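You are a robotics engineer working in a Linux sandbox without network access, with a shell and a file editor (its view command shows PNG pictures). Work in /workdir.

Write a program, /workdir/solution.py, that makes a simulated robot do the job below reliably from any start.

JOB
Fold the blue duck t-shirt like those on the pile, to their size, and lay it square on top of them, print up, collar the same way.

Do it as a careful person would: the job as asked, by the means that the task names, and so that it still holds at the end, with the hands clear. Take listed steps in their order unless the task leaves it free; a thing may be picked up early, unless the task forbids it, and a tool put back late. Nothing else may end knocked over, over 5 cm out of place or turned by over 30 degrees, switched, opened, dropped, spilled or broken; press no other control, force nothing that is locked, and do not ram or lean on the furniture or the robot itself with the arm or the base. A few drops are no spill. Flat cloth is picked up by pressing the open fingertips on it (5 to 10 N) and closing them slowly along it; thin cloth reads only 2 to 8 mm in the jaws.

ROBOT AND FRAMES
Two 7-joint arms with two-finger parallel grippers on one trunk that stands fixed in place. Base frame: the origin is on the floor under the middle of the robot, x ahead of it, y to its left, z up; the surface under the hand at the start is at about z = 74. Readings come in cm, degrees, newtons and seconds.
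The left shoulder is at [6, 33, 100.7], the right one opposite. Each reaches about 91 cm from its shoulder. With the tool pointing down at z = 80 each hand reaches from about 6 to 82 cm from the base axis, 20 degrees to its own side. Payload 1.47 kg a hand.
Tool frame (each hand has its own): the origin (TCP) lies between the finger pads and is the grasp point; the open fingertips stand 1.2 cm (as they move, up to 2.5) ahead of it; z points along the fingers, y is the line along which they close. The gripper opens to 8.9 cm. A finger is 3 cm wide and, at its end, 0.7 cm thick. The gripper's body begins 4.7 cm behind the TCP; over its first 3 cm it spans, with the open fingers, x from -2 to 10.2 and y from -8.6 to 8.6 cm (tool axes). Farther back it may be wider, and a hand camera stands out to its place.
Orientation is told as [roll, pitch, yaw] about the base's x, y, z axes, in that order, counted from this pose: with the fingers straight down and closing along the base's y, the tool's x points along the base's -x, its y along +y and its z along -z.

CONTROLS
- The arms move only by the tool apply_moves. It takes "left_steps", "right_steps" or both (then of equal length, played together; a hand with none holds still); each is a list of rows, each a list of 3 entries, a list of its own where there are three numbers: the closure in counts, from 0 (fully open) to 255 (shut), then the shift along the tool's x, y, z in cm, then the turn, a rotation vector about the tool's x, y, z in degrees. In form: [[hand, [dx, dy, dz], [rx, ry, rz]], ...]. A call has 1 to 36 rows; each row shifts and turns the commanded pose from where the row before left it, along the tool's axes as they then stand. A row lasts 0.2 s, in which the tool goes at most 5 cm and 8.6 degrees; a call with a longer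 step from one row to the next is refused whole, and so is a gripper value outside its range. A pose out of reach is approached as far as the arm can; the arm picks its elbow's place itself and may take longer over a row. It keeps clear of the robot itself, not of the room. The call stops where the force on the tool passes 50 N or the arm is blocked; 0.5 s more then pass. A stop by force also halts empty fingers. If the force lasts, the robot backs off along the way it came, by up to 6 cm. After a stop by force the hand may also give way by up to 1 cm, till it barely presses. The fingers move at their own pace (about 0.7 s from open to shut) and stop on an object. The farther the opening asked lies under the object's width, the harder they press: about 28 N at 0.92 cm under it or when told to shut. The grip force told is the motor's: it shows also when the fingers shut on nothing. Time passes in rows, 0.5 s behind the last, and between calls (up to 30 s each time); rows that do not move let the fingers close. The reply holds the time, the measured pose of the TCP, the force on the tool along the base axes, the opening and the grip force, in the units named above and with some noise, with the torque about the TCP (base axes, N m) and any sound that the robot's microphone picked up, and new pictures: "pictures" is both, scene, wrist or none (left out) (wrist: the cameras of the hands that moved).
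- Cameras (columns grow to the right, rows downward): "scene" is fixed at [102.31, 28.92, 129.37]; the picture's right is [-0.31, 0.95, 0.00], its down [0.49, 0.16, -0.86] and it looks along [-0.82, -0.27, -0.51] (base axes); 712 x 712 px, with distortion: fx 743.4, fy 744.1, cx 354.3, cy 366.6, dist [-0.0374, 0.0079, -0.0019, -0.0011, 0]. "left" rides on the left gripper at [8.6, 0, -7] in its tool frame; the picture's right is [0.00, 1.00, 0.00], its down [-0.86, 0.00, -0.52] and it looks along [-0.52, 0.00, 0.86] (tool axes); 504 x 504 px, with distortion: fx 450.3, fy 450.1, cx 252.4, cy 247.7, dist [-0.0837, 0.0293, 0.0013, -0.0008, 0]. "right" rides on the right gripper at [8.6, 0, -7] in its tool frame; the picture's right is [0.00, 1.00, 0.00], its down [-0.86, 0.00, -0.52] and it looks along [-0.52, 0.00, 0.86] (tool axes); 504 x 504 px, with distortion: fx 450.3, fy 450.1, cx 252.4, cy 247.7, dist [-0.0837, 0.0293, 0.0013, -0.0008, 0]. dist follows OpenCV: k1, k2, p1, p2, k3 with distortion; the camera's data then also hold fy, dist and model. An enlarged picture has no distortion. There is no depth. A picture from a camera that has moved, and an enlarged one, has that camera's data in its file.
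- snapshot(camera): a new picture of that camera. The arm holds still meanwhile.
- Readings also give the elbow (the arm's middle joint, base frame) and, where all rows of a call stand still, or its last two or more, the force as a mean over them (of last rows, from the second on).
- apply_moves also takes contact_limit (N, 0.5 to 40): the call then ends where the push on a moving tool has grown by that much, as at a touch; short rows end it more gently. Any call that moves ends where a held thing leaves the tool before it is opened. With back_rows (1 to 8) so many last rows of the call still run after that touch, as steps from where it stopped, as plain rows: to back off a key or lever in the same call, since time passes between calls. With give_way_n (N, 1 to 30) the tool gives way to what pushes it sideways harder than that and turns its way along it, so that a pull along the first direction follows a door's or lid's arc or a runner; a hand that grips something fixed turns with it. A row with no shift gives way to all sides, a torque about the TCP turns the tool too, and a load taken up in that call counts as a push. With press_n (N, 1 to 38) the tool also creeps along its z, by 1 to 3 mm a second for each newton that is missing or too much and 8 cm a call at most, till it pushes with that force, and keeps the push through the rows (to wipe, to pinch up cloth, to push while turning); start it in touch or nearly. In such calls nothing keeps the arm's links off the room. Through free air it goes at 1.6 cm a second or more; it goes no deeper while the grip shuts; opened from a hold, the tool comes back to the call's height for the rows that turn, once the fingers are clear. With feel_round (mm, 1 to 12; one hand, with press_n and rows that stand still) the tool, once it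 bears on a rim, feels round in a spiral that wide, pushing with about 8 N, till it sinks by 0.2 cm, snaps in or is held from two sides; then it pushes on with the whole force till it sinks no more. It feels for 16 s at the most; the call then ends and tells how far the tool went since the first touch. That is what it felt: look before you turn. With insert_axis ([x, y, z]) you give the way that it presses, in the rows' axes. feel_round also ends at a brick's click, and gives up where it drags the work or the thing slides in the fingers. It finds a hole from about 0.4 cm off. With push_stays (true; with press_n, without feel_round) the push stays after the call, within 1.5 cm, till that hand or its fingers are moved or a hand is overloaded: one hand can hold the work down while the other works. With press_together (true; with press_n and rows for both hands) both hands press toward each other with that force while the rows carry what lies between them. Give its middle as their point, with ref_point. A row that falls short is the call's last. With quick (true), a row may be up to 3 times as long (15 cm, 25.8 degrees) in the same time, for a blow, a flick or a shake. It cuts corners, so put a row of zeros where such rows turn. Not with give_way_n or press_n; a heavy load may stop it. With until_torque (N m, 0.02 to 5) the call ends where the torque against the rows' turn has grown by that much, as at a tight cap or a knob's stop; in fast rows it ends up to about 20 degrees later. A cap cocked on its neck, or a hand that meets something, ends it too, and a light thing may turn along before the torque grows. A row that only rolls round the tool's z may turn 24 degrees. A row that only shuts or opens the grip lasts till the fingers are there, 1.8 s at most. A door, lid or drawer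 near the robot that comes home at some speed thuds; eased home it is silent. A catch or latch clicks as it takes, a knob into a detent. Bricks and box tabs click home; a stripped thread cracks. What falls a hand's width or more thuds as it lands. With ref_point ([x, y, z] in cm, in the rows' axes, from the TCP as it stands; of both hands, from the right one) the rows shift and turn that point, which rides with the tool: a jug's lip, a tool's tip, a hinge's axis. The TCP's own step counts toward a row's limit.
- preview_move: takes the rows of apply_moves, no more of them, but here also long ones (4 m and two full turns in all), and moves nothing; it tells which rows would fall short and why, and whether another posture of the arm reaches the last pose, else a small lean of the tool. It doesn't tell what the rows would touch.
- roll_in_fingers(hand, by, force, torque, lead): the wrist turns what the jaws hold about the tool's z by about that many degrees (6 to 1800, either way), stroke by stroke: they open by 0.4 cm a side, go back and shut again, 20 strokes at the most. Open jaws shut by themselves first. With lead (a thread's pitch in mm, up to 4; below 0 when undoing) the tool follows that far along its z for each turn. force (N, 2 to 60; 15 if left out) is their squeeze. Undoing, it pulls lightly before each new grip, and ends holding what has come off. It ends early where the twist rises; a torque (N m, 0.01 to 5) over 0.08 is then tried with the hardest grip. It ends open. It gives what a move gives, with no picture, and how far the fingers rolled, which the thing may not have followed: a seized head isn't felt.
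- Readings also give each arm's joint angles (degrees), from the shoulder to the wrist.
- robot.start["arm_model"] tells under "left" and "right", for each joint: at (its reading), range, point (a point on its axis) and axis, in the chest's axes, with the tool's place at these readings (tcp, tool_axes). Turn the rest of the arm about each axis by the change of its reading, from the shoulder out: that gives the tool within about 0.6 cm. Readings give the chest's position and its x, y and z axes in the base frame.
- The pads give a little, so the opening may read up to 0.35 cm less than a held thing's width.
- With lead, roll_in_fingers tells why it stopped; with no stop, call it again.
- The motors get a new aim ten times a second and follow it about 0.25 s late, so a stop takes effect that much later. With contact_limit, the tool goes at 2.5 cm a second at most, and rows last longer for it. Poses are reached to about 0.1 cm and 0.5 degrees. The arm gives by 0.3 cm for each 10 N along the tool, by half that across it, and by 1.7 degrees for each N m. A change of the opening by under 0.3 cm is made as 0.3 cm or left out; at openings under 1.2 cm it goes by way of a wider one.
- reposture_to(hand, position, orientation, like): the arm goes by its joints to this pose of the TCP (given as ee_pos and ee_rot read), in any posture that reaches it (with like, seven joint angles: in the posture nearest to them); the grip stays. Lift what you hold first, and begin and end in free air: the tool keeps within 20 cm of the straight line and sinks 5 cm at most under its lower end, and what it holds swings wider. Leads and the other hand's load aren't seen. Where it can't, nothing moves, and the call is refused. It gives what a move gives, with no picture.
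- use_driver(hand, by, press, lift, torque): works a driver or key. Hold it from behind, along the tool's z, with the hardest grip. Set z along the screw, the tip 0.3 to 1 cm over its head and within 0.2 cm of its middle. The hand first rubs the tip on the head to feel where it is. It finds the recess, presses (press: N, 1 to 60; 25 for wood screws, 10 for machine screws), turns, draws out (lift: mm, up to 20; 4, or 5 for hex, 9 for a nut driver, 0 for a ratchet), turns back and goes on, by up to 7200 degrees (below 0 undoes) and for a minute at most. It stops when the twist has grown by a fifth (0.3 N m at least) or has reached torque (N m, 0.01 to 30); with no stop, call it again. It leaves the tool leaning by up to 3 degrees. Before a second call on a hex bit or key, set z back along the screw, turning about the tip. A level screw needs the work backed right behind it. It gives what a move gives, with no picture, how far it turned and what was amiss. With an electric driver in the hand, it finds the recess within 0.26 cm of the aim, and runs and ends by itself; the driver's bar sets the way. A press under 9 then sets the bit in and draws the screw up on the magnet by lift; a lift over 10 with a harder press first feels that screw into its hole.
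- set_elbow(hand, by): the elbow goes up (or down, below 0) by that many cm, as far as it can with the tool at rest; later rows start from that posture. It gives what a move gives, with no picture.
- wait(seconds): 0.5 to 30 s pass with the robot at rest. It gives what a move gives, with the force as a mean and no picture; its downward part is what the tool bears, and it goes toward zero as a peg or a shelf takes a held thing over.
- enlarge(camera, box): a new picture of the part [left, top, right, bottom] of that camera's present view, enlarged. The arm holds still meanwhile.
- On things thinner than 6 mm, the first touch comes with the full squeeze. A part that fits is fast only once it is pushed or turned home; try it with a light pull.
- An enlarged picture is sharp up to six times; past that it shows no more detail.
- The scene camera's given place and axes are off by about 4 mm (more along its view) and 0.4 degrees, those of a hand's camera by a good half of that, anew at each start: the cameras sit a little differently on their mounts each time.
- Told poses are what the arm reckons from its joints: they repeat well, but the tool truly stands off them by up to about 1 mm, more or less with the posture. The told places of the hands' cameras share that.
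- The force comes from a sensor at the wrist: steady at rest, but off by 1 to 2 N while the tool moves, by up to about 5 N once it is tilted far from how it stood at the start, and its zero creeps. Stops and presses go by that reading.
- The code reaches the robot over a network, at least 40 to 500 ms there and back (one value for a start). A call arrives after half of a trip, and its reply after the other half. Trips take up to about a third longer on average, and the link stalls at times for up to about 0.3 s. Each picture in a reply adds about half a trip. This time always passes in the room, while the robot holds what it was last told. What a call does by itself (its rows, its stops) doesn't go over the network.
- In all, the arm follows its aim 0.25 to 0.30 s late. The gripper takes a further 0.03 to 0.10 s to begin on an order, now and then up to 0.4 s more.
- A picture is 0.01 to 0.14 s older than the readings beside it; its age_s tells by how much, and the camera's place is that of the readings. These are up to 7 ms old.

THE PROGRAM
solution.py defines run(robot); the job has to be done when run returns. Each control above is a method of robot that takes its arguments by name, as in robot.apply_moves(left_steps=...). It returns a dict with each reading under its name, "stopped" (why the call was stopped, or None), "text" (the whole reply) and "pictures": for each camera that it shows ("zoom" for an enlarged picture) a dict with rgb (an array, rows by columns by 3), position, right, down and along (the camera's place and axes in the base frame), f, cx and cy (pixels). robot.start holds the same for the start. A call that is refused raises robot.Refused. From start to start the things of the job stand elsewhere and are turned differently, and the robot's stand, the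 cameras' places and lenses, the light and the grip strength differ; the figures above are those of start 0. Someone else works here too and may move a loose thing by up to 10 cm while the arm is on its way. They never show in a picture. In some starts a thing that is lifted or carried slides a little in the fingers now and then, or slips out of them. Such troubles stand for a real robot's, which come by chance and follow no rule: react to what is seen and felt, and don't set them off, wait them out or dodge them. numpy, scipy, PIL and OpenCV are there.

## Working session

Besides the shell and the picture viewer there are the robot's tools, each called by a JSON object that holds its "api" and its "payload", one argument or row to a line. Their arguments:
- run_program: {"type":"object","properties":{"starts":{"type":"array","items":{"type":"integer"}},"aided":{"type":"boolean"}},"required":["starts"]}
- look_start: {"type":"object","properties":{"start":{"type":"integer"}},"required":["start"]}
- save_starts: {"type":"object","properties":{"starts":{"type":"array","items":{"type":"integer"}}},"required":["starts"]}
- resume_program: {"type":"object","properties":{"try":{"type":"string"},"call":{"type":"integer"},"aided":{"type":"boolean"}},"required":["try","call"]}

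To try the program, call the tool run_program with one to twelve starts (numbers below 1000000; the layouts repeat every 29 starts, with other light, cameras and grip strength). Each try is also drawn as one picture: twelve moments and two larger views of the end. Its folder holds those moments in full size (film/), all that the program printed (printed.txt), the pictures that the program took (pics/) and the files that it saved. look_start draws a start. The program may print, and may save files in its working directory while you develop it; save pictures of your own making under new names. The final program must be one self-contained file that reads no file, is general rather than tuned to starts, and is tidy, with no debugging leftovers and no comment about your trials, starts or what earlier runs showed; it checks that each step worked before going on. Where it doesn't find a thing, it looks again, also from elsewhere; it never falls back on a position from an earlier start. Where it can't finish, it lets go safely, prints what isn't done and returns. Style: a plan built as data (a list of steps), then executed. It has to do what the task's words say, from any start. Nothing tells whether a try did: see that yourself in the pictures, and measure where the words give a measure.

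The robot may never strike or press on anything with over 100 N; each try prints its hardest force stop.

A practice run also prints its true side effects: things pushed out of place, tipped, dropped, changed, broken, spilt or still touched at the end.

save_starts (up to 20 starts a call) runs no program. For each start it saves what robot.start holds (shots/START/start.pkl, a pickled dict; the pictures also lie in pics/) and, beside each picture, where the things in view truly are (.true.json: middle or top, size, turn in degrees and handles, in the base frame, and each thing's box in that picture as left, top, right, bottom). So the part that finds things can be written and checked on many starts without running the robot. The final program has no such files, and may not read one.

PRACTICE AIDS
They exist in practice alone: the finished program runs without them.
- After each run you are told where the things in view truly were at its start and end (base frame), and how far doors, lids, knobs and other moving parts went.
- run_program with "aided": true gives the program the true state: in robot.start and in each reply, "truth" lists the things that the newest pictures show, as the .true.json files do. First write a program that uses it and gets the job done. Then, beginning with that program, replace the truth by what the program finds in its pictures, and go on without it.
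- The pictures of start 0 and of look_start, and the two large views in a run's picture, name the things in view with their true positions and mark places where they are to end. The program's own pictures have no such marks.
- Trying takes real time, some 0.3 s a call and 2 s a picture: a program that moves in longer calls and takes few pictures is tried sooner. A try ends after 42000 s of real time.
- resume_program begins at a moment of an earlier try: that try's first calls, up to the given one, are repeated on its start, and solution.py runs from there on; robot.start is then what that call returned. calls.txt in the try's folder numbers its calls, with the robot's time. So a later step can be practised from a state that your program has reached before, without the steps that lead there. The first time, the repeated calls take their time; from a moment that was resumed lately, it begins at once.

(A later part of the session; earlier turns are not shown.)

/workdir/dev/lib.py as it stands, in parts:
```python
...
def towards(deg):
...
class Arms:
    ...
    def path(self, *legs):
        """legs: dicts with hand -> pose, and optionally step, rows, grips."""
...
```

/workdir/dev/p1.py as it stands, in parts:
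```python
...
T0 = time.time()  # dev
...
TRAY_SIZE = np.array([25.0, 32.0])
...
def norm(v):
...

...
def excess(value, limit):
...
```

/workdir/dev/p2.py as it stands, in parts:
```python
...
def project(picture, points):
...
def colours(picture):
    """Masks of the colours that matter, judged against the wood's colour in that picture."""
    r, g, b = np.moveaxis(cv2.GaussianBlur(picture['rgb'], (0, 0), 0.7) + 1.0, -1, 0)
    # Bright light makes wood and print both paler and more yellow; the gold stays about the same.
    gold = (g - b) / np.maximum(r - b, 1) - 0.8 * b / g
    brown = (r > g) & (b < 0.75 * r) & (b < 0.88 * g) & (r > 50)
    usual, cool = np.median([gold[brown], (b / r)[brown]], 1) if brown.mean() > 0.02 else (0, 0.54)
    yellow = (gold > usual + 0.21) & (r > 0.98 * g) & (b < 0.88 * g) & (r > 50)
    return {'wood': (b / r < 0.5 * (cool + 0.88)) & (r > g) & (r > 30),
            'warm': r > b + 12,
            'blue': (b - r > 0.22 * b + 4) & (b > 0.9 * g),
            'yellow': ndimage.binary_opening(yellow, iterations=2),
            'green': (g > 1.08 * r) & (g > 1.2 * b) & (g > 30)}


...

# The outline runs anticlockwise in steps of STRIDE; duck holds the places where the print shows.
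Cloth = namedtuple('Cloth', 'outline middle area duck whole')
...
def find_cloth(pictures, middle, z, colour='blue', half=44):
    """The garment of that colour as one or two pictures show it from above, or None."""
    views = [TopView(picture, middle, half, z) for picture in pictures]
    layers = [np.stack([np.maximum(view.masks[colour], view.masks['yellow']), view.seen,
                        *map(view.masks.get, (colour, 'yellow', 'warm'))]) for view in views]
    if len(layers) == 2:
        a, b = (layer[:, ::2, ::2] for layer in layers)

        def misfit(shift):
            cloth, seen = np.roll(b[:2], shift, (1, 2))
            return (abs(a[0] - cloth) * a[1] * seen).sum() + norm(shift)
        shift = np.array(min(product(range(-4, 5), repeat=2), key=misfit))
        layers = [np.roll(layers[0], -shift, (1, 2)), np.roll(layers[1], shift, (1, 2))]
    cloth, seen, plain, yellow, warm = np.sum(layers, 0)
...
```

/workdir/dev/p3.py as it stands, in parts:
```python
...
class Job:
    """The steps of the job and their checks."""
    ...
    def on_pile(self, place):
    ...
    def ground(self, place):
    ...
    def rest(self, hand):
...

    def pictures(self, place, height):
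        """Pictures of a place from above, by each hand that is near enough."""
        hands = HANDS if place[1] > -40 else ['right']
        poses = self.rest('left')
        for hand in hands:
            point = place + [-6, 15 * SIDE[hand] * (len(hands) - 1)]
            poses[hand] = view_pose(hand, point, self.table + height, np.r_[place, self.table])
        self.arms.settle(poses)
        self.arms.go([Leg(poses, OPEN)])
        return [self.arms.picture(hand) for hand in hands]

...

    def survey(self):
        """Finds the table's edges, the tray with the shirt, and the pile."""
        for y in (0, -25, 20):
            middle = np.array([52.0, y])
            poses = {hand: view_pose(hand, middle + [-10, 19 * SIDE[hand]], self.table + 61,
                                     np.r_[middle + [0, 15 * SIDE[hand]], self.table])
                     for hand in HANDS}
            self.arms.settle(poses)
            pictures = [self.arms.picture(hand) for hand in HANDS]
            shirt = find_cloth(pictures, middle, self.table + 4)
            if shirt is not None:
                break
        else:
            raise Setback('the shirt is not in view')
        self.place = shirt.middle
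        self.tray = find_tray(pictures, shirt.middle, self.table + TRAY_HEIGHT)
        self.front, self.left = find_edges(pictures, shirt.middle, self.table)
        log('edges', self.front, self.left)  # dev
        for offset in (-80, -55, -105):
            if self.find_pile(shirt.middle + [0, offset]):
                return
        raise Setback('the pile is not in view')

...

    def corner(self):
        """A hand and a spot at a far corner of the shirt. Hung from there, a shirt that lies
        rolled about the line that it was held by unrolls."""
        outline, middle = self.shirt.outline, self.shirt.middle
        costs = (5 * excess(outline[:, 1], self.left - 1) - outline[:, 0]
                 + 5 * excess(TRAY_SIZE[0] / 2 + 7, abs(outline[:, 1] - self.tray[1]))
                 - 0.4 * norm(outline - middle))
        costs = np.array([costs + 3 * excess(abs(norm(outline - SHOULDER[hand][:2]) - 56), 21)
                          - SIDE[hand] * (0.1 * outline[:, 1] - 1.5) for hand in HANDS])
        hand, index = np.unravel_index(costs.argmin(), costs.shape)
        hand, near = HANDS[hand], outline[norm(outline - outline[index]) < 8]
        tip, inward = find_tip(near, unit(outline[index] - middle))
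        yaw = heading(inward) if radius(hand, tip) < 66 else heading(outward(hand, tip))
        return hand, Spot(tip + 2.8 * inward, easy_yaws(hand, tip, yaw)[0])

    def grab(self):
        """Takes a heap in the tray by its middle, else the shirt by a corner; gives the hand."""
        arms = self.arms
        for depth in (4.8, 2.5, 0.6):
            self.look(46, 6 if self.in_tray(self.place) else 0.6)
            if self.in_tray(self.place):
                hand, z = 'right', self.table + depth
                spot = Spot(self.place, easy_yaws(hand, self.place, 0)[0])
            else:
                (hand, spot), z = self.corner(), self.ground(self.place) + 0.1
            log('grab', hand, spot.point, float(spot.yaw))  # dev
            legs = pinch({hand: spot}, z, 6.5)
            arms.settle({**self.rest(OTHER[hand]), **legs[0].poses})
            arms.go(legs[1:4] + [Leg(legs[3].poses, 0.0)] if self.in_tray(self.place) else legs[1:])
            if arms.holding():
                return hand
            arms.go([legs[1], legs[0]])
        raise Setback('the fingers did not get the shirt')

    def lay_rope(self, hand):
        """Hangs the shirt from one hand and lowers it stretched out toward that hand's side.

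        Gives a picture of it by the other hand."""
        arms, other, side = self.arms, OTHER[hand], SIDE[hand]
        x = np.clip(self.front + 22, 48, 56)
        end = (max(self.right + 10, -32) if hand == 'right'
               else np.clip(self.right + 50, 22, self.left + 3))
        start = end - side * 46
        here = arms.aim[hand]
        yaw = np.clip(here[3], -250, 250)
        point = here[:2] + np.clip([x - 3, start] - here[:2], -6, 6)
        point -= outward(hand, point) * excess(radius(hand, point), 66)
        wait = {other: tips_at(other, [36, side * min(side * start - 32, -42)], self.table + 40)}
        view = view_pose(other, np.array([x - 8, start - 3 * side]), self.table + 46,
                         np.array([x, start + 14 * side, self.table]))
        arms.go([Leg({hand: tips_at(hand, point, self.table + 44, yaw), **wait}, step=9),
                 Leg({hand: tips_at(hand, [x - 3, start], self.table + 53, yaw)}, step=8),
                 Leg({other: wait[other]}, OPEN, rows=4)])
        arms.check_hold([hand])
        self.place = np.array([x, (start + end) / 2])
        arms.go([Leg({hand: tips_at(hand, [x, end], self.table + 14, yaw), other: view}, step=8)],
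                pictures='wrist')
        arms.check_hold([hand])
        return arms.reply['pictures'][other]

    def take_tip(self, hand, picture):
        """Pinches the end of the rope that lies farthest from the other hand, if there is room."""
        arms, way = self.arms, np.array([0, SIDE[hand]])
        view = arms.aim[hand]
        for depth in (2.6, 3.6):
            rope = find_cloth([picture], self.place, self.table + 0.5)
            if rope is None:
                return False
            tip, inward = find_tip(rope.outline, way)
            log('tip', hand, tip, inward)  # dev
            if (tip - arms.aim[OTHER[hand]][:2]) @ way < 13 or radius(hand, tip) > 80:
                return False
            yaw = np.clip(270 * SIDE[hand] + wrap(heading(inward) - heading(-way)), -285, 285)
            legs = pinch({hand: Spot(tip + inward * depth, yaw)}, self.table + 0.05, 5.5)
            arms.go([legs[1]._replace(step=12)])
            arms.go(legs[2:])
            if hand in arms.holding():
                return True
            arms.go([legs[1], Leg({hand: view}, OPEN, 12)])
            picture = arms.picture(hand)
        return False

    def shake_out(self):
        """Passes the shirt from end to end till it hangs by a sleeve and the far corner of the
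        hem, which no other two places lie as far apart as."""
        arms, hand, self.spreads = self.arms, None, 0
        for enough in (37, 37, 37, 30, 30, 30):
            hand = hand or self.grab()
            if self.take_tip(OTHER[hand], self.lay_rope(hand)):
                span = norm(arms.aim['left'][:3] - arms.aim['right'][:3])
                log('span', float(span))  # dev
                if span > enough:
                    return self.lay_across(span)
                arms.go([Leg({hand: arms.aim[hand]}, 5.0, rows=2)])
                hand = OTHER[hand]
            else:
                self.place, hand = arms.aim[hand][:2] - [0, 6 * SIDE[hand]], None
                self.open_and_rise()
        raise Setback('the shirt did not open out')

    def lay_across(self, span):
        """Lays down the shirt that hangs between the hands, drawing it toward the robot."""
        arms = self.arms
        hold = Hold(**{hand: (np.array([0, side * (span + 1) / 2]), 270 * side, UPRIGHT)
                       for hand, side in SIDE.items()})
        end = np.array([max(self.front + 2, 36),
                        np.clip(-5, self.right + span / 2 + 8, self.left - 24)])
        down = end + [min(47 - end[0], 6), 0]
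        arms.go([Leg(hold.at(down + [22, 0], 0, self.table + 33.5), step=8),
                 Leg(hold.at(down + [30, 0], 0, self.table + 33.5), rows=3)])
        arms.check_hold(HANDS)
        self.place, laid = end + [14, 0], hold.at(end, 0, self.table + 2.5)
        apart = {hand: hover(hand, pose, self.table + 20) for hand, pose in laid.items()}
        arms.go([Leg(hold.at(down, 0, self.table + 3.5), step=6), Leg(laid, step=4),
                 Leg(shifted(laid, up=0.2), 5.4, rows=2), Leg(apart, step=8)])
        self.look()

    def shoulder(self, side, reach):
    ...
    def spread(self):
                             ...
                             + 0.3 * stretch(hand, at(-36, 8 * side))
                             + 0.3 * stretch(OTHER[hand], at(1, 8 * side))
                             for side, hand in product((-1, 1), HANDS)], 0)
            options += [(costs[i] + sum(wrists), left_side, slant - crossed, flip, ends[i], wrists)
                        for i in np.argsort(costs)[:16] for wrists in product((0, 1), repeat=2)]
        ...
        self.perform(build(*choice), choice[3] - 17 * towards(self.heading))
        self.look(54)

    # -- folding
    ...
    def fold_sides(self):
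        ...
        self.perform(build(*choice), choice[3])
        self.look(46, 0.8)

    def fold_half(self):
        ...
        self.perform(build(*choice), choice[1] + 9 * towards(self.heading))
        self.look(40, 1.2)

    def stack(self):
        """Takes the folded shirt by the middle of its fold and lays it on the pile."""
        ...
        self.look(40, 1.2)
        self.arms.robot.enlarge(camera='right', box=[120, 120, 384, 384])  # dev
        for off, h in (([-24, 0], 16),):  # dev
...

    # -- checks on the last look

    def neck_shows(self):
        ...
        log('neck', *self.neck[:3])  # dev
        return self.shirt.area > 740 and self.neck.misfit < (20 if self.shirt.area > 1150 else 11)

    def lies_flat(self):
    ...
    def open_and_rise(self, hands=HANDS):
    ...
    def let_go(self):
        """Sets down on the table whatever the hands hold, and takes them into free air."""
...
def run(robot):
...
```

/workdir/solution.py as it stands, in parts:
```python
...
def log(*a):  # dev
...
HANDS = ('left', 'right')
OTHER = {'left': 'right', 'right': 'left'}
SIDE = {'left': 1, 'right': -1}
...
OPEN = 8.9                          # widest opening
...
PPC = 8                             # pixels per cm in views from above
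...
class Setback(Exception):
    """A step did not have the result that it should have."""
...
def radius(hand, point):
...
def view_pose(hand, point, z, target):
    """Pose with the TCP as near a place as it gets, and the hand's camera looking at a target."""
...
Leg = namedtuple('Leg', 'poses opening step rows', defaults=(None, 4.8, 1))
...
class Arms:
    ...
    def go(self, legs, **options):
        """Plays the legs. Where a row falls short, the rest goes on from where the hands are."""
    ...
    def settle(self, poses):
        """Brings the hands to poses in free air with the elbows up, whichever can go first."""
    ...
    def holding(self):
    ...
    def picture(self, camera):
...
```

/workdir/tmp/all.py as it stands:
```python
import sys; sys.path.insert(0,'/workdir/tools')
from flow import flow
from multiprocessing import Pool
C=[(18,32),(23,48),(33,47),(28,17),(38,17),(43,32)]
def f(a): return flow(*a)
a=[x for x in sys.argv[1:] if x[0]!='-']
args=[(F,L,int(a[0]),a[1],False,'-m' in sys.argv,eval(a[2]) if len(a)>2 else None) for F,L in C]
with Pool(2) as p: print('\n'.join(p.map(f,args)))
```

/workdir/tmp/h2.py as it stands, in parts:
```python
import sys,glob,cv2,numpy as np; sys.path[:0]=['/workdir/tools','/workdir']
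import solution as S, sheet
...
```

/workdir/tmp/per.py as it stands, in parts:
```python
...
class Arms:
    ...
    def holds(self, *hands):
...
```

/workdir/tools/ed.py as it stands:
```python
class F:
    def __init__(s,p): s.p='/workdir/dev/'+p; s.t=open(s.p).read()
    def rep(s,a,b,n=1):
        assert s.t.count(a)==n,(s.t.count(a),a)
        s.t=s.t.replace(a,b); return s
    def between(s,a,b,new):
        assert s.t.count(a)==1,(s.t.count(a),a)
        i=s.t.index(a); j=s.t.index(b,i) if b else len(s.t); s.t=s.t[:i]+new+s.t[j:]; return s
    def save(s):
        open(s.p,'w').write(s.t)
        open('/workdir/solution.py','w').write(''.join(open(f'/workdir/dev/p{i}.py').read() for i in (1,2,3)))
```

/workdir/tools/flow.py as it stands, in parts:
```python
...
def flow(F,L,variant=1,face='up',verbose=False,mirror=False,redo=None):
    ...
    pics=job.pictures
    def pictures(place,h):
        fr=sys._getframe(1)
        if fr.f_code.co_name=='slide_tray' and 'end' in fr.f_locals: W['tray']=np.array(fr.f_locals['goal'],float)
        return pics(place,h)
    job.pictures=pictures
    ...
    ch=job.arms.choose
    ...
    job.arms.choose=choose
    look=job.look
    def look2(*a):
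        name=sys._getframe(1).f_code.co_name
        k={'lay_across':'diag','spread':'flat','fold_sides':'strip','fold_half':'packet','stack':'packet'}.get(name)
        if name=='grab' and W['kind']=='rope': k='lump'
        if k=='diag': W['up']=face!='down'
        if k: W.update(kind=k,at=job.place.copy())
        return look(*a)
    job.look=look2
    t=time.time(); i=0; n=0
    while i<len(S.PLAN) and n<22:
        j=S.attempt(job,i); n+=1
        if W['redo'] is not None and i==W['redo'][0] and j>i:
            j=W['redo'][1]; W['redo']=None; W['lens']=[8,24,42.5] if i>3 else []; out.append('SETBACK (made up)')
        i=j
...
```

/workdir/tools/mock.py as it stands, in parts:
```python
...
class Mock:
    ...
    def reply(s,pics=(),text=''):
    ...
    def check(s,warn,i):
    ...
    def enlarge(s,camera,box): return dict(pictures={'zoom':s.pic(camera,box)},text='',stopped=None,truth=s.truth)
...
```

View /workdir/tmp/h1.png

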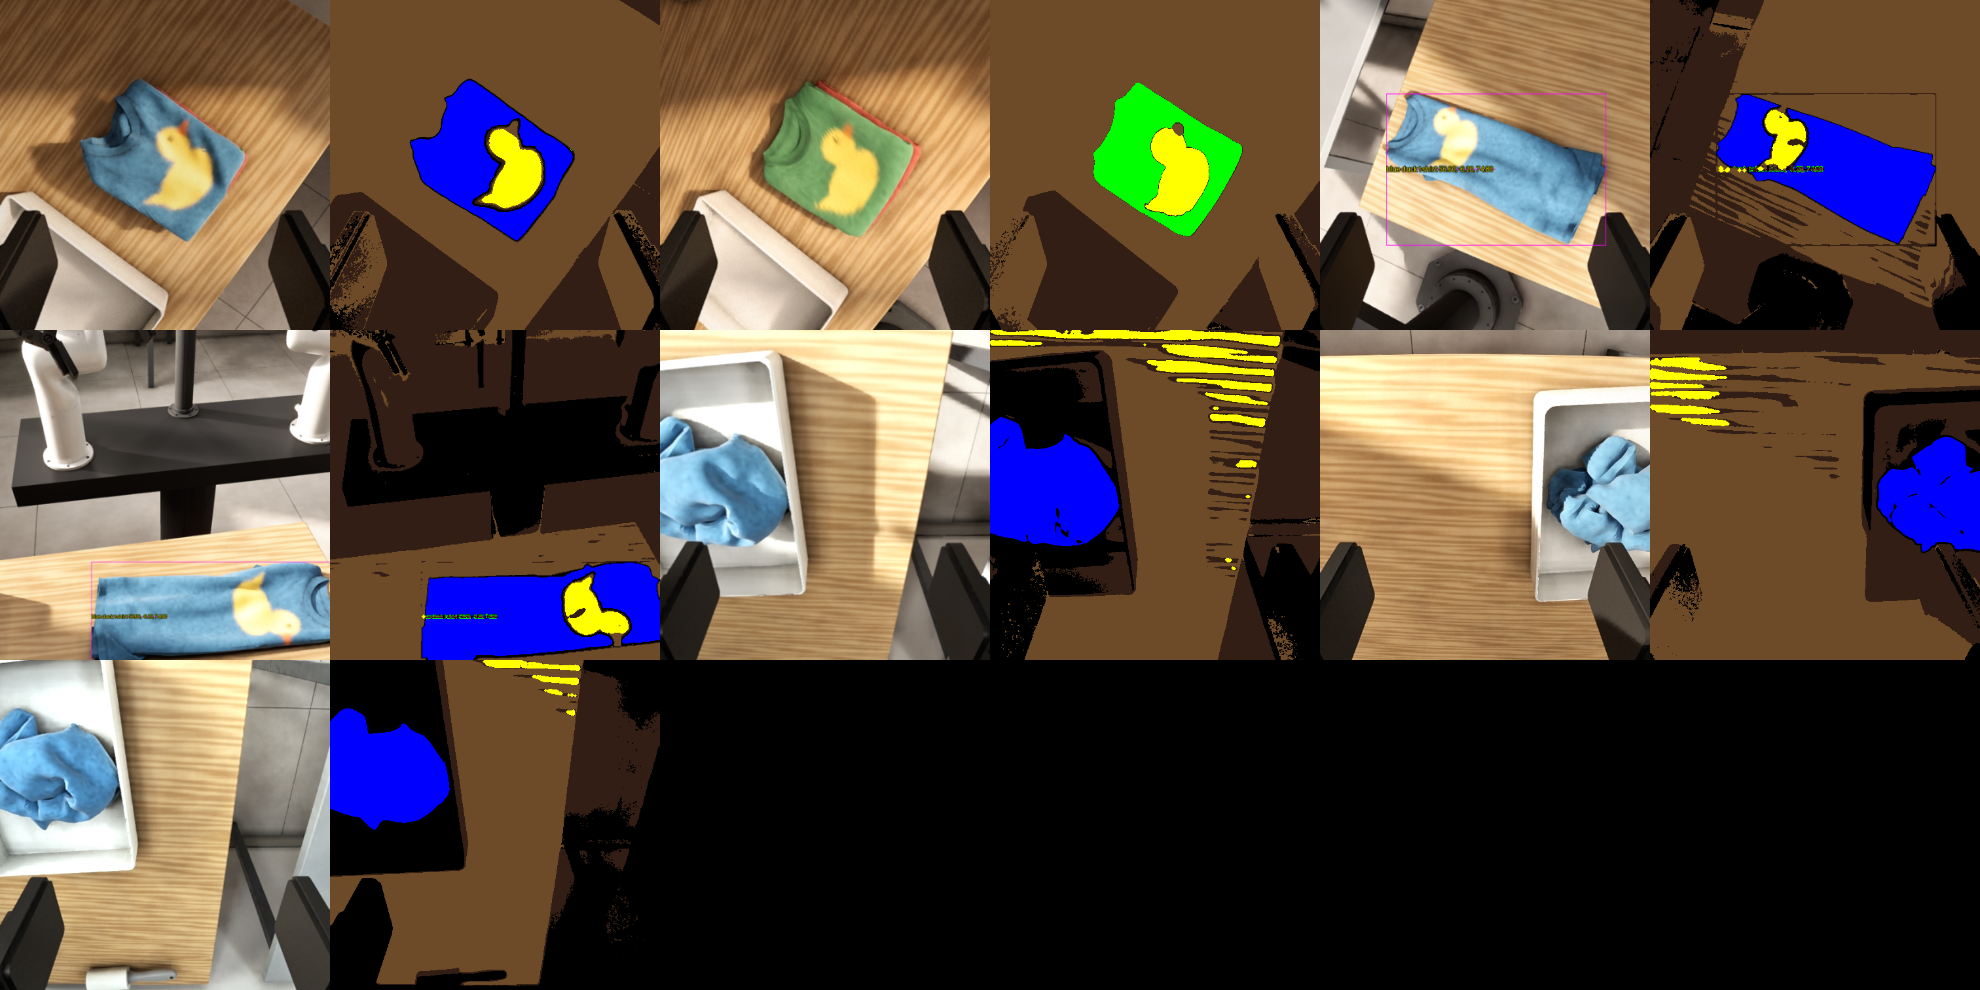

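```bash
cd /workdir; cat > tmp/e.py <<'E'
import sys; sys.path.insert(0,'/workdir/tools')
from ed import F
f=F('p2.py')
f.between('''    yellow = (gold > usual''','''# The outline runs''','''    golden = (gold > usual + 0.21) & (r > 0.98 * g) & (r > 50)
    glare = (r > 225) & (gold > usual) & (b < 0.88 * g)
    return {'wood': (b / r < 0.5 * (cool + 0.88)) & (r > g) & (r > 30) | glare,
            'blue': (b - r > 0.22 * b + 4) & (b > 0.9 * g),
            'green': (g > 1.08 * r) & (g > 1.2 * b) & (g > 30),
            'yellow': ndimage.binary_opening(golden & (b < 0.74 * g), iterations=2),
            'pale': golden & glare,
            'warm': r > b + 12}


class TopView:
    """The colour masks of a hand camera's picture, laid out on a level square about a middle."""

    def __init__(self, picture, middle, half, z):
        self.corner = np.asarray(middle, float) - half
        steps = np.arange(2 * half * PPC) / PPC
        x, y = np.meshgrid(*(self.corner[:, None] + steps), indexing='ij')
        u, v = np.float32(project(picture, np.stack([x, y, np.full_like(x, z)], -1)))
        rows, columns = picture['rgb'].shape[:2]
        own_fingers = (v > 0.6 * rows) & (abs(u - columns / 2) > 0.29 * columns)
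        self.seen = (u > 1) & (u < columns - 2) & (v > 1) & (v < rows - 2) & ~own_fingers
        self.masks = {name: cv2.remap(np.float32(mask), u, v, cv2.INTER_LINEAR) * self.seen
                      for name, mask in colours(picture).items()}

    def places(self, mask):
        return self.corner + np.argwhere(mask) / PPC

    def sample(self, image, places):
        index = np.round((places - self.corner) * PPC).astype(int)
        index = np.clip(index, 0, len(image) - 1)
        return image[index[..., 0], index[..., 1]]

    def garment(self, colour):
        """Layers: all of the garment, what is seen, its ground colour, its print, warm colours.

        Glare on the print looks like glare on wood, so it counts only between the ground colour."""
        plain = self.masks[colour]
        near = ndimage.distance_transform_edt(plain < 0.5) < 4 * PPC
        between = ndimage.distance_transform_edt(ndimage.binary_fill_holes(near)) > 4 * PPC
        duck = np.maximum(self.masks['yellow'], self.masks['pale'] * between)
        return np.stack([np.maximum(plain, duck), self.seen, plain, duck, self.masks['warm']])


def largest(mask):
    labels, count = ndimage.label(mask)
    return labels == 1 + np.argmax(np.bincount(labels.ravel())[1:]) if count else mask


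''')
f.between("    layers = [np.stack([np.maximum(view.masks[colour]","    if len(layers) == 2:","    layers = [view.garment(colour) for view in views]\n")
f.save()
f=F('p3.py')
f.rep("""            log('tip', hand, tip, inward)  # dev
            if (tip - arms.aim[OTHER[hand]][:2]) @ way < 13 or radius(hand, tip) > 80:
                return False
""","""            log('tip', hand, tip, inward)  # dev
            if radius(hand, tip) > 80:
                return False
            if (tip - arms.aim[OTHER[hand]][:2]) @ way < 13:
                self.open_and_rise([OTHER[hand]])
                arms.go([Leg(self.rest(OTHER[hand]), step=8)])
""").rep('''"""Pinches the end of the rope that lies farthest from the other hand, if there is room."""''','''"""Pinches the end of the rope that lies farthest from the other hand, which lets go and
        makes room if the rope is too short for both."""''')
f.rep("""                if span > enough:
""","""                if span > enough and hand in arms.holding():
""")
f.between("    def pictures(self, place, height):","    def survey(self):",'''    def pictures(self, place, height, back=6):
        """Pictures of a place from above, by each hand that is near enough."""
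        hands = HANDS if place[1] > -40 else ['right']
        poses = self.rest('left')
        for hand in hands:
            point = place + [-back, 15 * SIDE[hand] * (len(hands) - 1)]
            poses[hand] = view_pose(hand, point, self.table + height, np.r_[place, self.table])
        self.arms.settle(poses)
        self.arms.go([Leg(poses, OPEN)])
        return [self.arms.picture(hand) for hand in hands]

    def look(self, height=50, thickness=0.4, back=6):
        """Finds the shirt; where it is not wholly in view, looks again, then elsewhere."""
        self.thickness = thickness
        places = [self.place, np.array([self.front + 25, self.left - 35]), self.tray[:2],
                  self.pile.middle]
        for attempt in range(6):
            pictures = self.pictures(places[0], max(height, 58) if attempt else height, back)
            self.shirt = find_cloth(pictures, places[0], self.ground(places[0]) + thickness)
            if self.shirt is None:
                places = places[1:] + places[:1]
                continue
            self.place = places[0] = self.shirt.middle
            log('look', self.place, 'area', round(self.shirt.area), 'duck', len(self.shirt.duck) // PPC ** 2, self.shirt.whole)  # dev
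            if self.shirt.whole or attempt:
                return
        raise Setback('the shirt is not in view')

''')
f.save()
E
python tmp/e.py; sed -n '/^# Each step has/,$p' solution.py
```

```text
# Each step has so many tries. Where the check of a step fails, the work goes on behind the last
# step whose check still holds.
Step = namedtuple('Step', 'name action check tries')
PLAN = [
    Step('find the shirt and the pile', Job.survey, None, 2),
    Step('slide the tray aside', Job.park_tray, None, 3),
    Step('shake the shirt out', Job.shake_out, Job.neck_shows, 7),
    Step('lay it flat, print up', Job.spread, Job.lies_flat, 14),
    Step('fold the sides under', Job.fold_sides, Job.is_strip, 5),
    Step('fold it in half', Job.fold_half, Job.is_packet, 4),
    Step('lay it on the pile', Job.stack, Job.is_stacked, 5),
    Step('slide the tray back', Job.return_tray, None, 3),
]


def attempt(job, index):
    """Does one step of the plan; gives the index of the step that is due after it."""
    step, failures = PLAN[index], (Setback, job.arms.robot.Refused)
    log('STEP', step.name, 't', job.arms.reply['time'], 'real', round(time.time() - T0))  # dev
    try:
        step.action(job)
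    except DeadEnd as why:
        print('%s: %s' % (step.name, why))
        log('SETBACK', why)  # dev
        index -= 2
    except failures as why:
        print('%s: %s' % (step.name, why))
        log('SETBACK', why)  # dev
        job.let_go()
        if step.check is None:
            return index
        job.shirt = None
        with suppress(*failures):
            job.look()
    while PLAN[index].check and not (job.shirt and PLAN[index].check(job)):
        index -= 1
    return index + 1


def run(robot):
    job = Job(robot)
    index, tries = 0, [step.tries for step in PLAN]
    while index < len(PLAN) and all(tries[index:]):
        if time.time() - T0 > {2: 9500, 3: 11500, 4: 12000, 5: 12500, 6: 13000}.get(index, 1e9): break  # dev
        tries[index] -= 1
        index = attempt(job, index)
    undone = [step.name for step in PLAN[index:]]
    if len(undone) > 1 and job.tray_home is not None and job.on_pile(job.place):
        undone = undone[:-1] if attempt(job, len(PLAN) - 1) == len(PLAN) else undone
    if undone:
        print('Not done: ' + '; '.join(undone))
```

```bash
cd /workdir; cat > tmp/e.py <<'E'
import sys; sys.path.insert(0,'/workdir/tools')
from ed import F
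f=F('p3.py')
f.rep("        self.thickness = thickness\n","")
f.rep("def look(self, height=50, thickness=0.4, back=6):","def look(self, height, thickness, back=6):")
f.rep("""Leg(apart, step=8)])
        self.look()
""","""Leg(apart, step=8)])
""")
f.rep("        self.look(54)\n","").rep("        self.look(46, 0.8)\n","").rep("        self.look(40, 1.2)\n","",2)
f.between("        self.arms.robot.enlarge(camera","    # -- checks on","\n")
f.rep("""        return self.shirt.area > 740 and self.neck.misfit < (20 if self.shirt.area > 1150 else 11)
""","""        # The more of the shirt lies open, the less a notch has to look like a neck.
        return self.neck.misfit < np.select([self.shirt.area > area for area in (1150, 740, 600)],
                                            (20, 11, 3))
""")
f.between("# Each step has so many tries.","def run(robot):",'''# Each step has so many tries. Its result is looked at from its views in turn (arguments of
# Job.look) till its check holds. If it does not, the work goes on behind the last step whose
# check still holds.
Step = namedtuple('Step', 'name action tries check views', defaults=(None, ()))
PLAN = [
    Step('find the shirt and the pile', Job.survey, 2),
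    Step('slide the tray aside', Job.park_tray, 3),
    Step('shake the shirt out', Job.shake_out, 9, Job.neck_shows, [(50, 0.4)]),
    Step('lay it flat, print up', Job.spread, 18, Job.lies_flat, [(54, 0.4)]),
    Step('fold the sides under', Job.fold_sides, 6, Job.is_strip, [(46, 0.8), (56, 0.8, 16)]),
    Step('fold it in half', Job.fold_half, 5, Job.is_packet, [(40, 1.2), (50, 1.2, 16)]),
    Step('lay it on the pile', Job.stack, 6, Job.is_stacked, [(40, 1.2), (50, 1.2, 16)]),
    Step('slide the tray back', Job.return_tray, 3),
]


def attempt(job, index):
    """Does one step of the plan; gives the index of the step that is due after it."""
    step, failures = PLAN[index], (Setback, job.arms.robot.Refused)
    log('STEP', step.name, 't', job.arms.reply['time'], 'real', round(time.time() - T0))  # dev
    try:
        step.action(job)
    except DeadEnd as why:
        print('%s: %s' % (step.name, why))
        log('SETBACK', why)  # dev
        return due_after(job, index - 2)
    except failures as why:
        print('%s: %s' % (step.name, why))
        log('SETBACK', why)  # dev
        job.let_go()
        if step.check is None:
            return index
    for view in step.views:
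        job.shirt = None
        with suppress(*failures):
            job.look(*view)
        if index == 6: job.inspect()  # dev
        if job.shirt and step.check(job):
            return index + 1
    return due_after(job, index - 1) if step.check else index + 1


def due_after(job, index):
    """The step behind the last one, up to that index, whose result is still there."""
    while PLAN[index].check and not (job.shirt and PLAN[index].check(job)):
        index -= 1
    return index + 1


''')
f.rep("    # -- checks on the last look\n","""    def inspect(self):  # dev
        if not self.on_pile(self.place): return  # dev
        self.arms.robot.enlarge(camera='right', box=[120, 120, 384, 384])  # dev
        with suppress(Exception): self.arms.settle({'right': view_pose('right', self.pile.middle + [-24, 0], self.table + 22, np.r_[self.pile.middle, self.pile_top])})  # dev
        self.arms.picture('right')  # dev
    # -- checks on the last look
""")
f.save()
t=open('/workdir/tools/flow.py').read()
a=t.index("    look=job.look"); b=t.index("    t=time.time(); i=0")
t=t[:a]+'''    look=job.look
    def look2(*a):
        fr=sys._getframe(1); name=fr.f_code.co_name
        k={2:'diag',3:'flat',4:'strip',5:'packet',6:'packet'}.get(fr.f_locals['index']) if name=='attempt' else None
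        if name=='grab' and W['kind']=='rope': k='lump'
        if k=='diag': W['up']=face!='down'
        if k: W.update(kind=k,at=job.place.copy())
        r=look(*a)
        if name=='attempt' and '-2' in sys.argv: look(*S.PLAN[fr.f_locals['index']].views[-1])
        return r
    job.look=look2
'''+t[b:]
t=t.replace("def pictures(place,h):","def pictures(place,h,*a):").replace("return pics(place,h)","return pics(place,h,*a)")
open('/workdir/tools/flow.py','w').write(t)
E
python tmp/e.py; python tmp/all.py 0 sure "(6,2)" -2 | cut -c1-150 | grep -v "choose"; python tools/flow.py 28 17 0 sure "(6,2)" -v | sed -n '/made up/,/^span 4/p' | cut -c1-200
```

```text
== F=18 L=32 v0 sure mirror=False steps=13 done=True sim=455 cpu=11
  grab right [40.0, -53.0] -180.0
     fold it in half: WARN arms close 3.1 row 4 wrist/fore
     fold it in half: WARN arms close 3.7 row 12 wrist/fore
  SETBACK (made up)
  grab right [47.9, -89.9] -233.2
     fold it in half: WARN arms close 3.1 row 4 wrist/fore
     fold it in half: WARN arms close 3.7 row 12 wrist/fore
== F=23 L=48 v0 sure mirror=False steps=13 done=True sim=454 cpu=11
  grab right [45.0, -37.0] -180.0
     shake the shirt: WARN fast joint 47 row 4
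  SETBACK (made up)
  grab right [52.9, -73.9] -221.3
     shake the shirt: WARN fast joint 52 row 3
     shake the shirt: WARN fast joint 58 row 3
== F=33 L=47 v0 sure mirror=False steps=13 done=True sim=455 cpu=11
  grab right [55.0, -38.0] -180.0
     lay it flat, pr: WARN right knuckle low 75.3 row 15
  SETBACK (made up)
  grab right [62.9, -74.9] -216.6
     shake the shirt: WARN fast joint 49 row 3
     lay it flat, pr: WARN right knuckle low 75.3 row 15
== F=28 L=17 v0 sure mirror=False steps=13 done=True sim=457 cpu=11
  grab right [50.0, -60.0] -180.0
     shake the shirt: WARN fast joint 46 row 3
     shake the shirt: WARN fast joint 45 row 4
     fold it in half: WARN arms close 4.0 row 4 wrist/fore
  SETBACK (made up)
  grab right [57.5, -92.5] -227.1
     shake the shirt: WARN fast joint 49 row 3
     fold it in half: WARN arms close 4.0 row 4 wrist/fore
== F=38 L=17 v0 sure mirror=False steps=13 done=True sim=460 cpu=12
  grab right [57.0, -60.0] -180.0
  SETBACK (made up)
  grab right [51.4, -91.8] -233.7
     shake the shirt: WARN left stretched j4=8 row 5
     shake the shirt: WARN left SHORT 3.2 row 5 at [ 56. -26.  81.]
     shake the shirt: WARN fast joint 60 row 5
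     shake the shirt: WARN left stretched j4=8 row 0
     shake the shirt: WARN left SHORT 3.1 row 2 at [ 56. -26.  76.]
     shake the shirt: WARN left stretched j4=8 row 0
     shake the shirt: WARN left stretched j4=-3 row 1
     shake the shirt: WARN left joint 4 at -3 row 1
     shake the shirt: WARN left SHORT 74.8 row 8 at [ 52. -24. 128.]
     shake the shirt: WARN left knuckle low 58.7 row 11
     shake the shirt: WARN fast joint 65 row 9
     shake the shirt: WARN left knuckle low 67.1 row 7
     shake the shirt: WARN left joint 4 at -3 row 0
     shake the shirt: WARN left stretched j4=-3 row 0
     shake the shirt: WARN left SHORT 48.7 row 0 at [ 52. -19. 124.]
     shake the shirt: WARN left knuckle low 67.1 row 0
     shake the shirt: WARN left joint 4 at -3 row 0
     shake the shirt: WARN left stretched j4=-3 row 0
     shake the shirt: WARN left knuckle low 67.1 row 0
     shake the shirt: WARN left joint 4 at -3 row 0
     shake the shirt: WARN left stretched j4=-3 row 0
     shake the shirt: WARN left knuckle low 67.1 row 1
     shake the shirt: WARN left joint 4 at -3 row 0
     shake the shirt: WARN left stretched j4=-3 row 0
     shake the shirt: WARN left SHORT 23.2 row 1 at [56. 20. 90.]
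     shake the shirt: WARN left wrist low 64.9 row 2
     shake the shirt: WARN left joint 4 at -3 row 0
     shake the shirt: WARN left stretched j4=-3 row 0
     shake the shirt: WARN left SHORT 39.6 row 8 at [ 36.  46. 116.]
     shake the shirt: WARN fast joint 81 row 3
     shake the shirt: WARN left wrist low 65.3 row 3
     shake the shirt: WARN left joint 4 at -3 row 0
     shake the shirt: WARN left stretched j4=-3 row 0
     shake the shirt: WARN left SHORT 44.8 row 3 at [ 42.  31. 118.]
     shake the shirt: WARN fast joint 102 row 1
     shake the shirt: WARN left joint 4 at -3 row 0
     shake the shirt: WARN left stretched j4=-3 row 0
     shake the shirt: WARN left SHORT 26.9 row 4 at [55. 10. 88.]
     shake the shirt: WARN left knuckle low 60.0 row 5
     shake the shirt: WARN left knuckle low 58.4 row 7
     shake the shirt: WARN left joint 2 at 118 row 0
     shake the shirt: WARN left stretched j4=-3 row 0
     shake the shirt: WARN left SHORT 25.2 row 0 at [56.  8. 77.]
     shake the shirt: WARN left knuckle low 59.9 row 0
     shake the shirt: WARN left joint 2 at 118 row 0
     shake the shirt: WARN left stretched j4=-3 row 0
     shake the shirt: WARN left SHORT 29.0 row 0 at [58. 10. 83.]
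     shake the shirt: WARN left joint 4 at -3 row 0
     shake the shirt: WARN left stretched j4=-3 row 0
     shake the shirt: WARN left SHORT 30.2 row 0 at [ 71.  15. 105.]
     shake the shirt: WARN left wrist low 62.7 row 4
== F=43 L=32 v0 sure mirror=False steps=13 done=True sim=457 cpu=13
  grab right [59.0, -53.0] -180.0
     fold it in half: WARN arms close 3.9 row 4 wrist/fore
  SETBACK (made up)
  grab right [72.6, -77.6] -211.8
     shake the shirt: WARN left stretched j4=17 row 5
     shake the shirt: WARN left SHORT 2.5 row 5 at [ 56. -24.  81.]
     shake the shirt: WARN fast joint 56 row 5
     shake the shirt: WARN left stretched j4=17 row 0
     shake the shirt: WARN left SHORT 2.3 row 2 at [ 56. -24.  76.]
     shake the shirt: WARN left stretched j4=17 row 0
     shake the shirt: WARN left joint 4 at -3 row 0
     shake the shirt: WARN left stretched j4=-3 row 0
     shake the shirt: WARN left knuckle low 68.6 row 1
     shake the shirt: WARN left SHORT 59.1 row 8 at [ 52. -23. 129.]
     shake the shirt: WARN left joint 4 at -3 row 0
     shake the shirt: WARN left stretched j4=-3 row 0
     shake the shirt: WARN left SHORT 34.6 row 0 at [ 52. -17. 124.]
     shake the shirt: WARN left knuckle low 67.0 row 7
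     shake the shirt: WARN left knuckle low 67.0 row 0
     shake the shirt: WARN left joint 4 at -3 row 0
     shake the shirt: WARN left stretched j4=-3 row 0
     shake the shirt: WARN left knuckle low 67.0 row 0
     shake the shirt: WARN left joint 4 at -3 row 0
     shake the shirt: WARN left stretched j4=-3 row 0
     shake the shirt: WARN left knuckle low 67.0 row 1
     shake the shirt: WARN left joint 4 at -3 row 0
     shake the shirt: WARN left stretched j4=-3 row 0
     shake the shirt: WARN left SHORT 23.1 row 1 at [56. 22. 90.]
     shake the shirt: WARN left wrist low 66.1 row 2
     shake the shirt: WARN left joint 4 at -3 row 0
     shake the shirt: WARN left stretched j4=-3 row 0
     shake the shirt: WARN left SHORT 36.9 row 8 at [ 36.  48. 116.]
     shake the shirt: WARN fast joint 66 row 3
     shake the shirt: WARN left joint 4 at -3 row 0
     shake the shirt: WARN left stretched j4=-3 row 0
     shake the shirt: WARN left SHORT 48.7 row 4 at [ 44.  29. 119.]
     shake the shirt: WARN left wrist low 62.8 row 4
     shake the shirt: WARN fast joint 119 row 2
     shake the shirt: WARN left joint 4 at -3 row 0
     shake the shirt: WARN left stretched j4=-3 row 0
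     shake the shirt: WARN left SHORT 26.7 row 4 at [55. 11. 88.]
     shake the shirt: WARN left knuckle low 60.2 row 5
     shake the shirt: WARN left knuckle low 58.5 row 7
     shake the shirt: WARN left joint 2 at 118 row 0
     shake the shirt: WARN left stretched j4=-3 row 0
     shake the shirt: WARN left SHORT 24.5 row 0 at [56. 10. 77.]
     shake the shirt: WARN left knuckle low 59.9 row 0
     shake the shirt: WARN left joint 2 at 118 row 0
     shake the shirt: WARN left stretched j4=-3 row 0
     shake the shirt: WARN left SHORT 29.1 row 7 at [ 76.  17. 110.]
     shake the shirt: WARN left joint 4 at -3 row 0
     shake the shirt: WARN left stretched j4=-3 row 0
     shake the shirt: WARN left SHORT 31.7 row 0 at [ 72.  17. 105.]
     shake the shirt: WARN left wrist low 62.8 row 4
     fold it in half: WARN arms close 3.9 row 4 wrist/fore
SETBACK (made up)
STEP shake the shirt out t 196.4 real 5
  settle t=198.9 real=5  L [36.0 42.0 112.5] Fz0 o=8.9 j[-17 -30   0 119   0  91   0] R [25.0 -99.0 96.0] Fz0 o=8.9 j[-92  30   5  96  81  54 -68]
  settle t=201.4 real=5  L [36.0 42.0 112.5] Fz0 o=8.9 j[-17 -30   0 119   0  91   0] R [36.7 -87.8 120.0] Fz0 o=8.9 j[-61  -1  -1 101  12  35  -8]
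   t=202.5 real=5  L [36.0 42.0 112.5] Fz0 o=8.9 j[-17 -30   0 119   0  91   0] R [36.7 -87.8 120.0] Fz0 o=8.9 j[-61  -1  -1 101  12  35  -8]
look [49.0, -99.0] area 336 duck 62 True
grab right [57.5, -92.5] -227.1
  settle t=205.0 real=5  L [36.0 42.0 112.5] Fz0 o=8.9 j[-17 -30   0 119   0  91   0] R [36.7 -87.8 120.0] Fz0 o=8.9 j[-61  -1  -1 101  12  35  -8]
  settle t=207.5 real=5  L [36.0 42.0 112.5] Fz0 o=8.9 j[-17 -30   0 119   0  91   0] R [48.8 -87.5 100.7] Fz0 o=8.9 j[-52  36   0  63   0  69  -5]
   t=210.8 real=5  L [36.0 42.0 112.5] Fz0 o=8.9 j[-17 -30   0 119   0  91   0] R [56.9 -91.8 81.0] Fz0 o=0.4 j[-50  58   1  64   1  34  -3]
   t=215.9 real=6  L [36.0 46.0 116.5] Fz0 o=8.9 j[-20 -26  -3 109  -1  97   1] R [46.1 13.0 129.1] Fz0 o=0.4 j[  3  22  70  59 -30  80 109]
   t=218.4 real=6  L [42.0 17.0 120.0] Fz0 o=8.9 j[  4 -45   6 134  34  53 -25] R [50.0 -32.0 90.5] Fz0 o=0.4 j[-86  36  96 126 -41  64  79]
tip left [51.5, -24.0] [-0.5, -0.9]
   t=220.3 real=6  L [42.0 17.0 120.0] Fz0 o=8.9 j[  4 -45   6 134  34  53 -25] R [50.0 -37.0 98.5] Fz0 o=4.99 j[-95  38 106 118 -38  77  72]
   t=221.8 real=6  L [42.0 17.0 120.0] Fz0 o=8.9 j[  4 -45   6 134  34  53 -25] R [36.0 -42.0 112.5] Fz0 o=4.99 j[-114   57  138  116  -36  109   43]
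   t=223.9 real=6  L [50.5 -25.6 81.5] Fz0 o=5.51 j[ 34  67  32  47 -10  64 110] R [36.0 -42.0 112.5] Fz0 o=4.99 j[-114   57  138  116  -36  109   43]
   t=226.4 real=6  L [50.6 -25.5 76.8] Fz0 o=0.4 j[ 34  71  31  48 -11  60 108] R [36.0 -42.0 112.5] Fz0 o=4.99 j[-114   57  138  116  -36  109   43]
span 41.9
```

```bash
cd /workdir; cat > tmp/e.py <<'E'
import sys; sys.path.insert(0,'/workdir/tools')
from ed import F
f=F('p3.py')
f.rep("""            if radius(hand, tip) > 80:
                return False
            if (tip - arms.aim[OTHER[hand]][:2]) @ way < 13:
                self.open_and_rise([OTHER[hand]])
                arms.go([Leg(self.rest(OTHER[hand]), step=8)])
""","""            if (tip - arms.aim[OTHER[hand]][:2]) @ way < 13 or radius(hand, tip) > 73:
                return False
""").rep('''"""Pinches the end of the rope that lies farthest from the other hand, which lets go and
        makes room if the rope is too short for both."""''','''"""Pinches the end of the rope that lies farthest from the other hand, if there is room."""''')
f.rep(" and hand in arms.holding():\n                    return self.lay",":\n                    return self.lay")
f.between("    def corner(self):","        costs = np.array([costs + 3",'''    def corner(self, way):
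        """A hand and a spot at a corner of the shirt that stands out in a direction."""
        outline, middle = self.shirt.outline, self.shirt.middle
        costs = (5 * excess(outline[:, 1], self.left - 1) + 5 * excess(self.front + 1, outline[:, 0])
                 + 5 * excess(TRAY_SIZE[0] / 2 + 7, abs(outline[:, 1] - self.tray[1]))
                 - outline @ way - 0.4 * norm(outline - middle))
''')
f.rep("def grab(self):","def grab(self, way):").rep("self.corner(), self.ground","self.corner(way), self.ground")
f.between("    def shake_out(self):","    def lay_across(self",'''    def shake_out(self):
        """Passes the shirt from end to end till it hangs by a sleeve and the far corner of the
        hem, which no other two places lie as far apart as.

        A shirt that was laid across before is taken at its far side, so that it unrolls."""
        arms, hand, way, self.spreads = self.arms, None, towards(0), 0
        for enough in (37, 37, 37, 30, 30, 30):
            hand = hand or self.grab(way)
            if self.take_tip(OTHER[hand], self.lay_rope(hand)):
                span = norm(arms.aim['left'][:3] - arms.aim['right'][:3])
                log('span', float(span))  # dev
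                if span > enough:
                    return self.lay_across(span)
                arms.go([Leg({hand: arms.aim[hand]}, 5.0, rows=2)])
                hand = OTHER[hand]
            else:
                way = towards(-90 * SIDE[hand])
                self.place, hand = arms.aim[hand][:2] + 6 * way, None
                self.open_and_rise()
        raise Setback('the shirt did not open out')

''')
f.save()
E
python tmp/e.py; sed -i "s/W\['lens'\]=\[8,24,42.5\]/W['lens']=[8,14,24,42.5]/" tools/flow.py;  python tmp/all.py 0 sure "(6,2)" | cut -c1-150 | grep -v "choose\|fold it in half"; rm -rf dev_b4; mkdir dev_b4; cp dev/p?.py dev_b4/
```

```text
== F=18 L=32 v0 sure mirror=False steps=13 done=True sim=414 cpu=6
  grab right [40.0, -53.0] -180.0
  SETBACK (made up)
  grab right [47.9, -89.9] -233.2
  grab right [54.4, -15.8] -114.9
     shake the shirt: WARN fast joint 52 row 3
     shake the shirt: WARN arms close -1.8 row 5 body/camera
     shake the shirt: WARN arms close -1.8 row 0 body/camera
     shake the shirt: WARN arms close -1.7 row 0 body/camera
== F=23 L=48 v0 sure mirror=False steps=13 done=True sim=413 cpu=6
  grab right [45.0, -37.0] -180.0
     shake the shirt: WARN fast joint 47 row 4
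  SETBACK (made up)
  grab right [52.9, -73.9] -221.3
  grab right [54.4, 0.2] -114.9
     shake the shirt: WARN fast joint 48 row 3
     shake the shirt: WARN arms close -1.8 row 4 body/camera
     shake the shirt: WARN arms close -1.8 row 0 body/camera
     shake the shirt: WARN arms close -1.7 row 0 body/camera
     shake the shirt: WARN fast joint 57 row 3
== F=33 L=47 v0 sure mirror=False steps=13 done=True sim=414 cpu=6
  grab right [55.0, -38.0] -180.0
     lay it flat, pr: WARN right knuckle low 75.3 row 15
  SETBACK (made up)
  grab right [62.9, -74.9] -216.6
  grab right [61.4, -0.8] -148.4
     shake the shirt: WARN arms close 1.4 row 4 body/knuckle
     shake the shirt: WARN arms close 1.3 row 2 body/knuckle
     shake the shirt: WARN arms close 1.4 row 1 body/knuckle
     shake the shirt: WARN fast joint 47 row 3
     lay it flat, pr: WARN right knuckle low 75.3 row 15
== F=28 L=17 v0 sure mirror=False steps=13 done=True sim=416 cpu=6
  grab right [50.0, -60.0] -180.0
     shake the shirt: WARN fast joint 46 row 3
     shake the shirt: WARN fast joint 45 row 4
  SETBACK (made up)
  grab right [57.5, -92.5] -227.1
  grab right [56.4, -17.3] -114.9
     shake the shirt: WARN fast joint 47 row 3
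     shake the shirt: WARN arms close -1.5 row 5 body/camera
     shake the shirt: WARN arms close -1.5 row 0 body/camera
     shake the shirt: WARN arms close -1.4 row 0 body/camera
== F=38 L=17 v0 sure mirror=False steps=13 done=True sim=419 cpu=7
  grab right [57.0, -60.0] -180.0
  SETBACK (made up)
  grab right [51.4, -91.8] -233.7
  grab right [62.4, -17.3] -114.9
     shake the shirt: WARN arms close 0.9 row 5 body/camera
     shake the shirt: WARN arms close 1.7 row 0 body/camera
     shake the shirt: WARN arms close 1.8 row 0 body/camera
== F=43 L=32 v0 sure mirror=False steps=13 done=True sim=416 cpu=6
  grab right [59.0, -53.0] -180.0
  SETBACK (made up)
  grab right [72.6, -77.6] -211.8
  grab right [62.4, -15.8] -114.9
     shake the shirt: WARN arms close 0.4 row 5 body/camera
     shake the shirt: WARN arms close 1.0 row 0 body/camera
     shake the shirt: WARN arms close 1.2 row 0 body/camera
```

```bash
cd /workdir; python - <<'E'
import sys; sys.path.insert(0,'/workdir/tools')
from ed import F
F('p3.py').rep("        yaw = np.clip(here[3], -250, 250)\n","        yaw = side * np.clip(side * here[3], 180, 250)  # its camera is off the other hand's way\n").save()
E
python tmp/all.py 0 sure "(6,2)" | cut -c1-150 | grep -v "choose\|fold it in half"; cp dev/p?.py dev_b4/
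cat dev/p1.py dev/p2.py dev/p3.py > solution.py; cat >> solution.py <<'E'


def run(robot):
    job = Job(robot)
    job.survey()
    job.look(46, 6)
    print('R', round(job.front, 1), round(job.left, 1), np.round(job.tray, 1), np.round(job.pile.middle, 1), round(job.pile.heading, 1), round(job.pile.length, 1), round(job.pile.width, 1), round(job.pile_top, 2), round(job.shirt.area), len(job.shirt.duck))
E
```

```text
== F=18 L=32 v0 sure mirror=False steps=13 done=True sim=414 cpu=7
  grab right [40.0, -53.0] -180.0
  SETBACK (made up)
  grab right [47.9, -89.9] -233.2
  grab right [54.4, -15.8] -114.9
     shake the shirt: WARN fast joint 52 row 3
     shake the shirt: WARN arms close 0.4 row 5 body/knuckle
     shake the shirt: WARN arms close 0.3 row 2 body/knuckle
     shake the shirt: WARN arms close 0.3 row 1 body/knuckle
== F=23 L=48 v0 sure mirror=False steps=13 done=True sim=413 cpu=7
  grab right [45.0, -37.0] -180.0
     shake the shirt: WARN fast joint 47 row 4
  SETBACK (made up)
  grab right [52.9, -73.9] -221.3
  grab right [54.4, 0.2] -114.9
     shake the shirt: WARN fast joint 48 row 3
     shake the shirt: WARN arms close 0.4 row 4 body/knuckle
     shake the shirt: WARN arms close 0.3 row 2 body/knuckle
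     shake the shirt: WARN arms close 0.3 row 1 body/knuckle
     shake the shirt: WARN fast joint 57 row 3
== F=33 L=47 v0 sure mirror=False steps=13 done=True sim=414 cpu=6
  grab right [55.0, -38.0] -180.0
     lay it flat, pr: WARN right knuckle low 75.3 row 15
  SETBACK (made up)
  grab right [62.9, -74.9] -216.6
  grab right [61.4, -0.8] -148.4
     shake the shirt: WARN arms close 0.4 row 4 body/knuckle
     shake the shirt: WARN arms close 0.3 row 2 body/knuckle
     shake the shirt: WARN arms close 0.3 row 1 body/knuckle
     shake the shirt: WARN fast joint 47 row 3
     lay it flat, pr: WARN right knuckle low 75.3 row 15
== F=28 L=17 v0 sure mirror=False steps=13 done=True sim=416 cpu=6
  grab right [50.0, -60.0] -180.0
     shake the shirt: WARN fast joint 46 row 3
     shake the shirt: WARN fast joint 45 row 4
  SETBACK (made up)
  grab right [57.5, -92.5] -227.1
  grab right [56.4, -17.3] -114.9
     shake the shirt: WARN fast joint 47 row 3
     shake the shirt: WARN arms close 0.9 row 5 body/knuckle
     shake the shirt: WARN arms close 1.0 row 2 body/knuckle
     shake the shirt: WARN arms close 1.0 row 1 body/knuckle
== F=38 L=17 v0 sure mirror=False steps=13 done=True sim=419 cpu=6
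  grab right [57.0, -60.0] -180.0
  SETBACK (made up)
  grab right [51.4, -91.8] -233.7
  grab right [62.4, -17.3] -114.9
     shake the shirt: WARN arms close 3.9 row 5 body/knuckle
== F=43 L=32 v0 sure mirror=False steps=13 done=True sim=416 cpu=6
  grab right [59.0, -53.0] -180.0
  SETBACK (made up)
  grab right [72.6, -77.6] -211.8
  grab right [62.4, -15.8] -114.9
     shake the shirt: WARN arms close 3.5 row 5 body/knuckle
```

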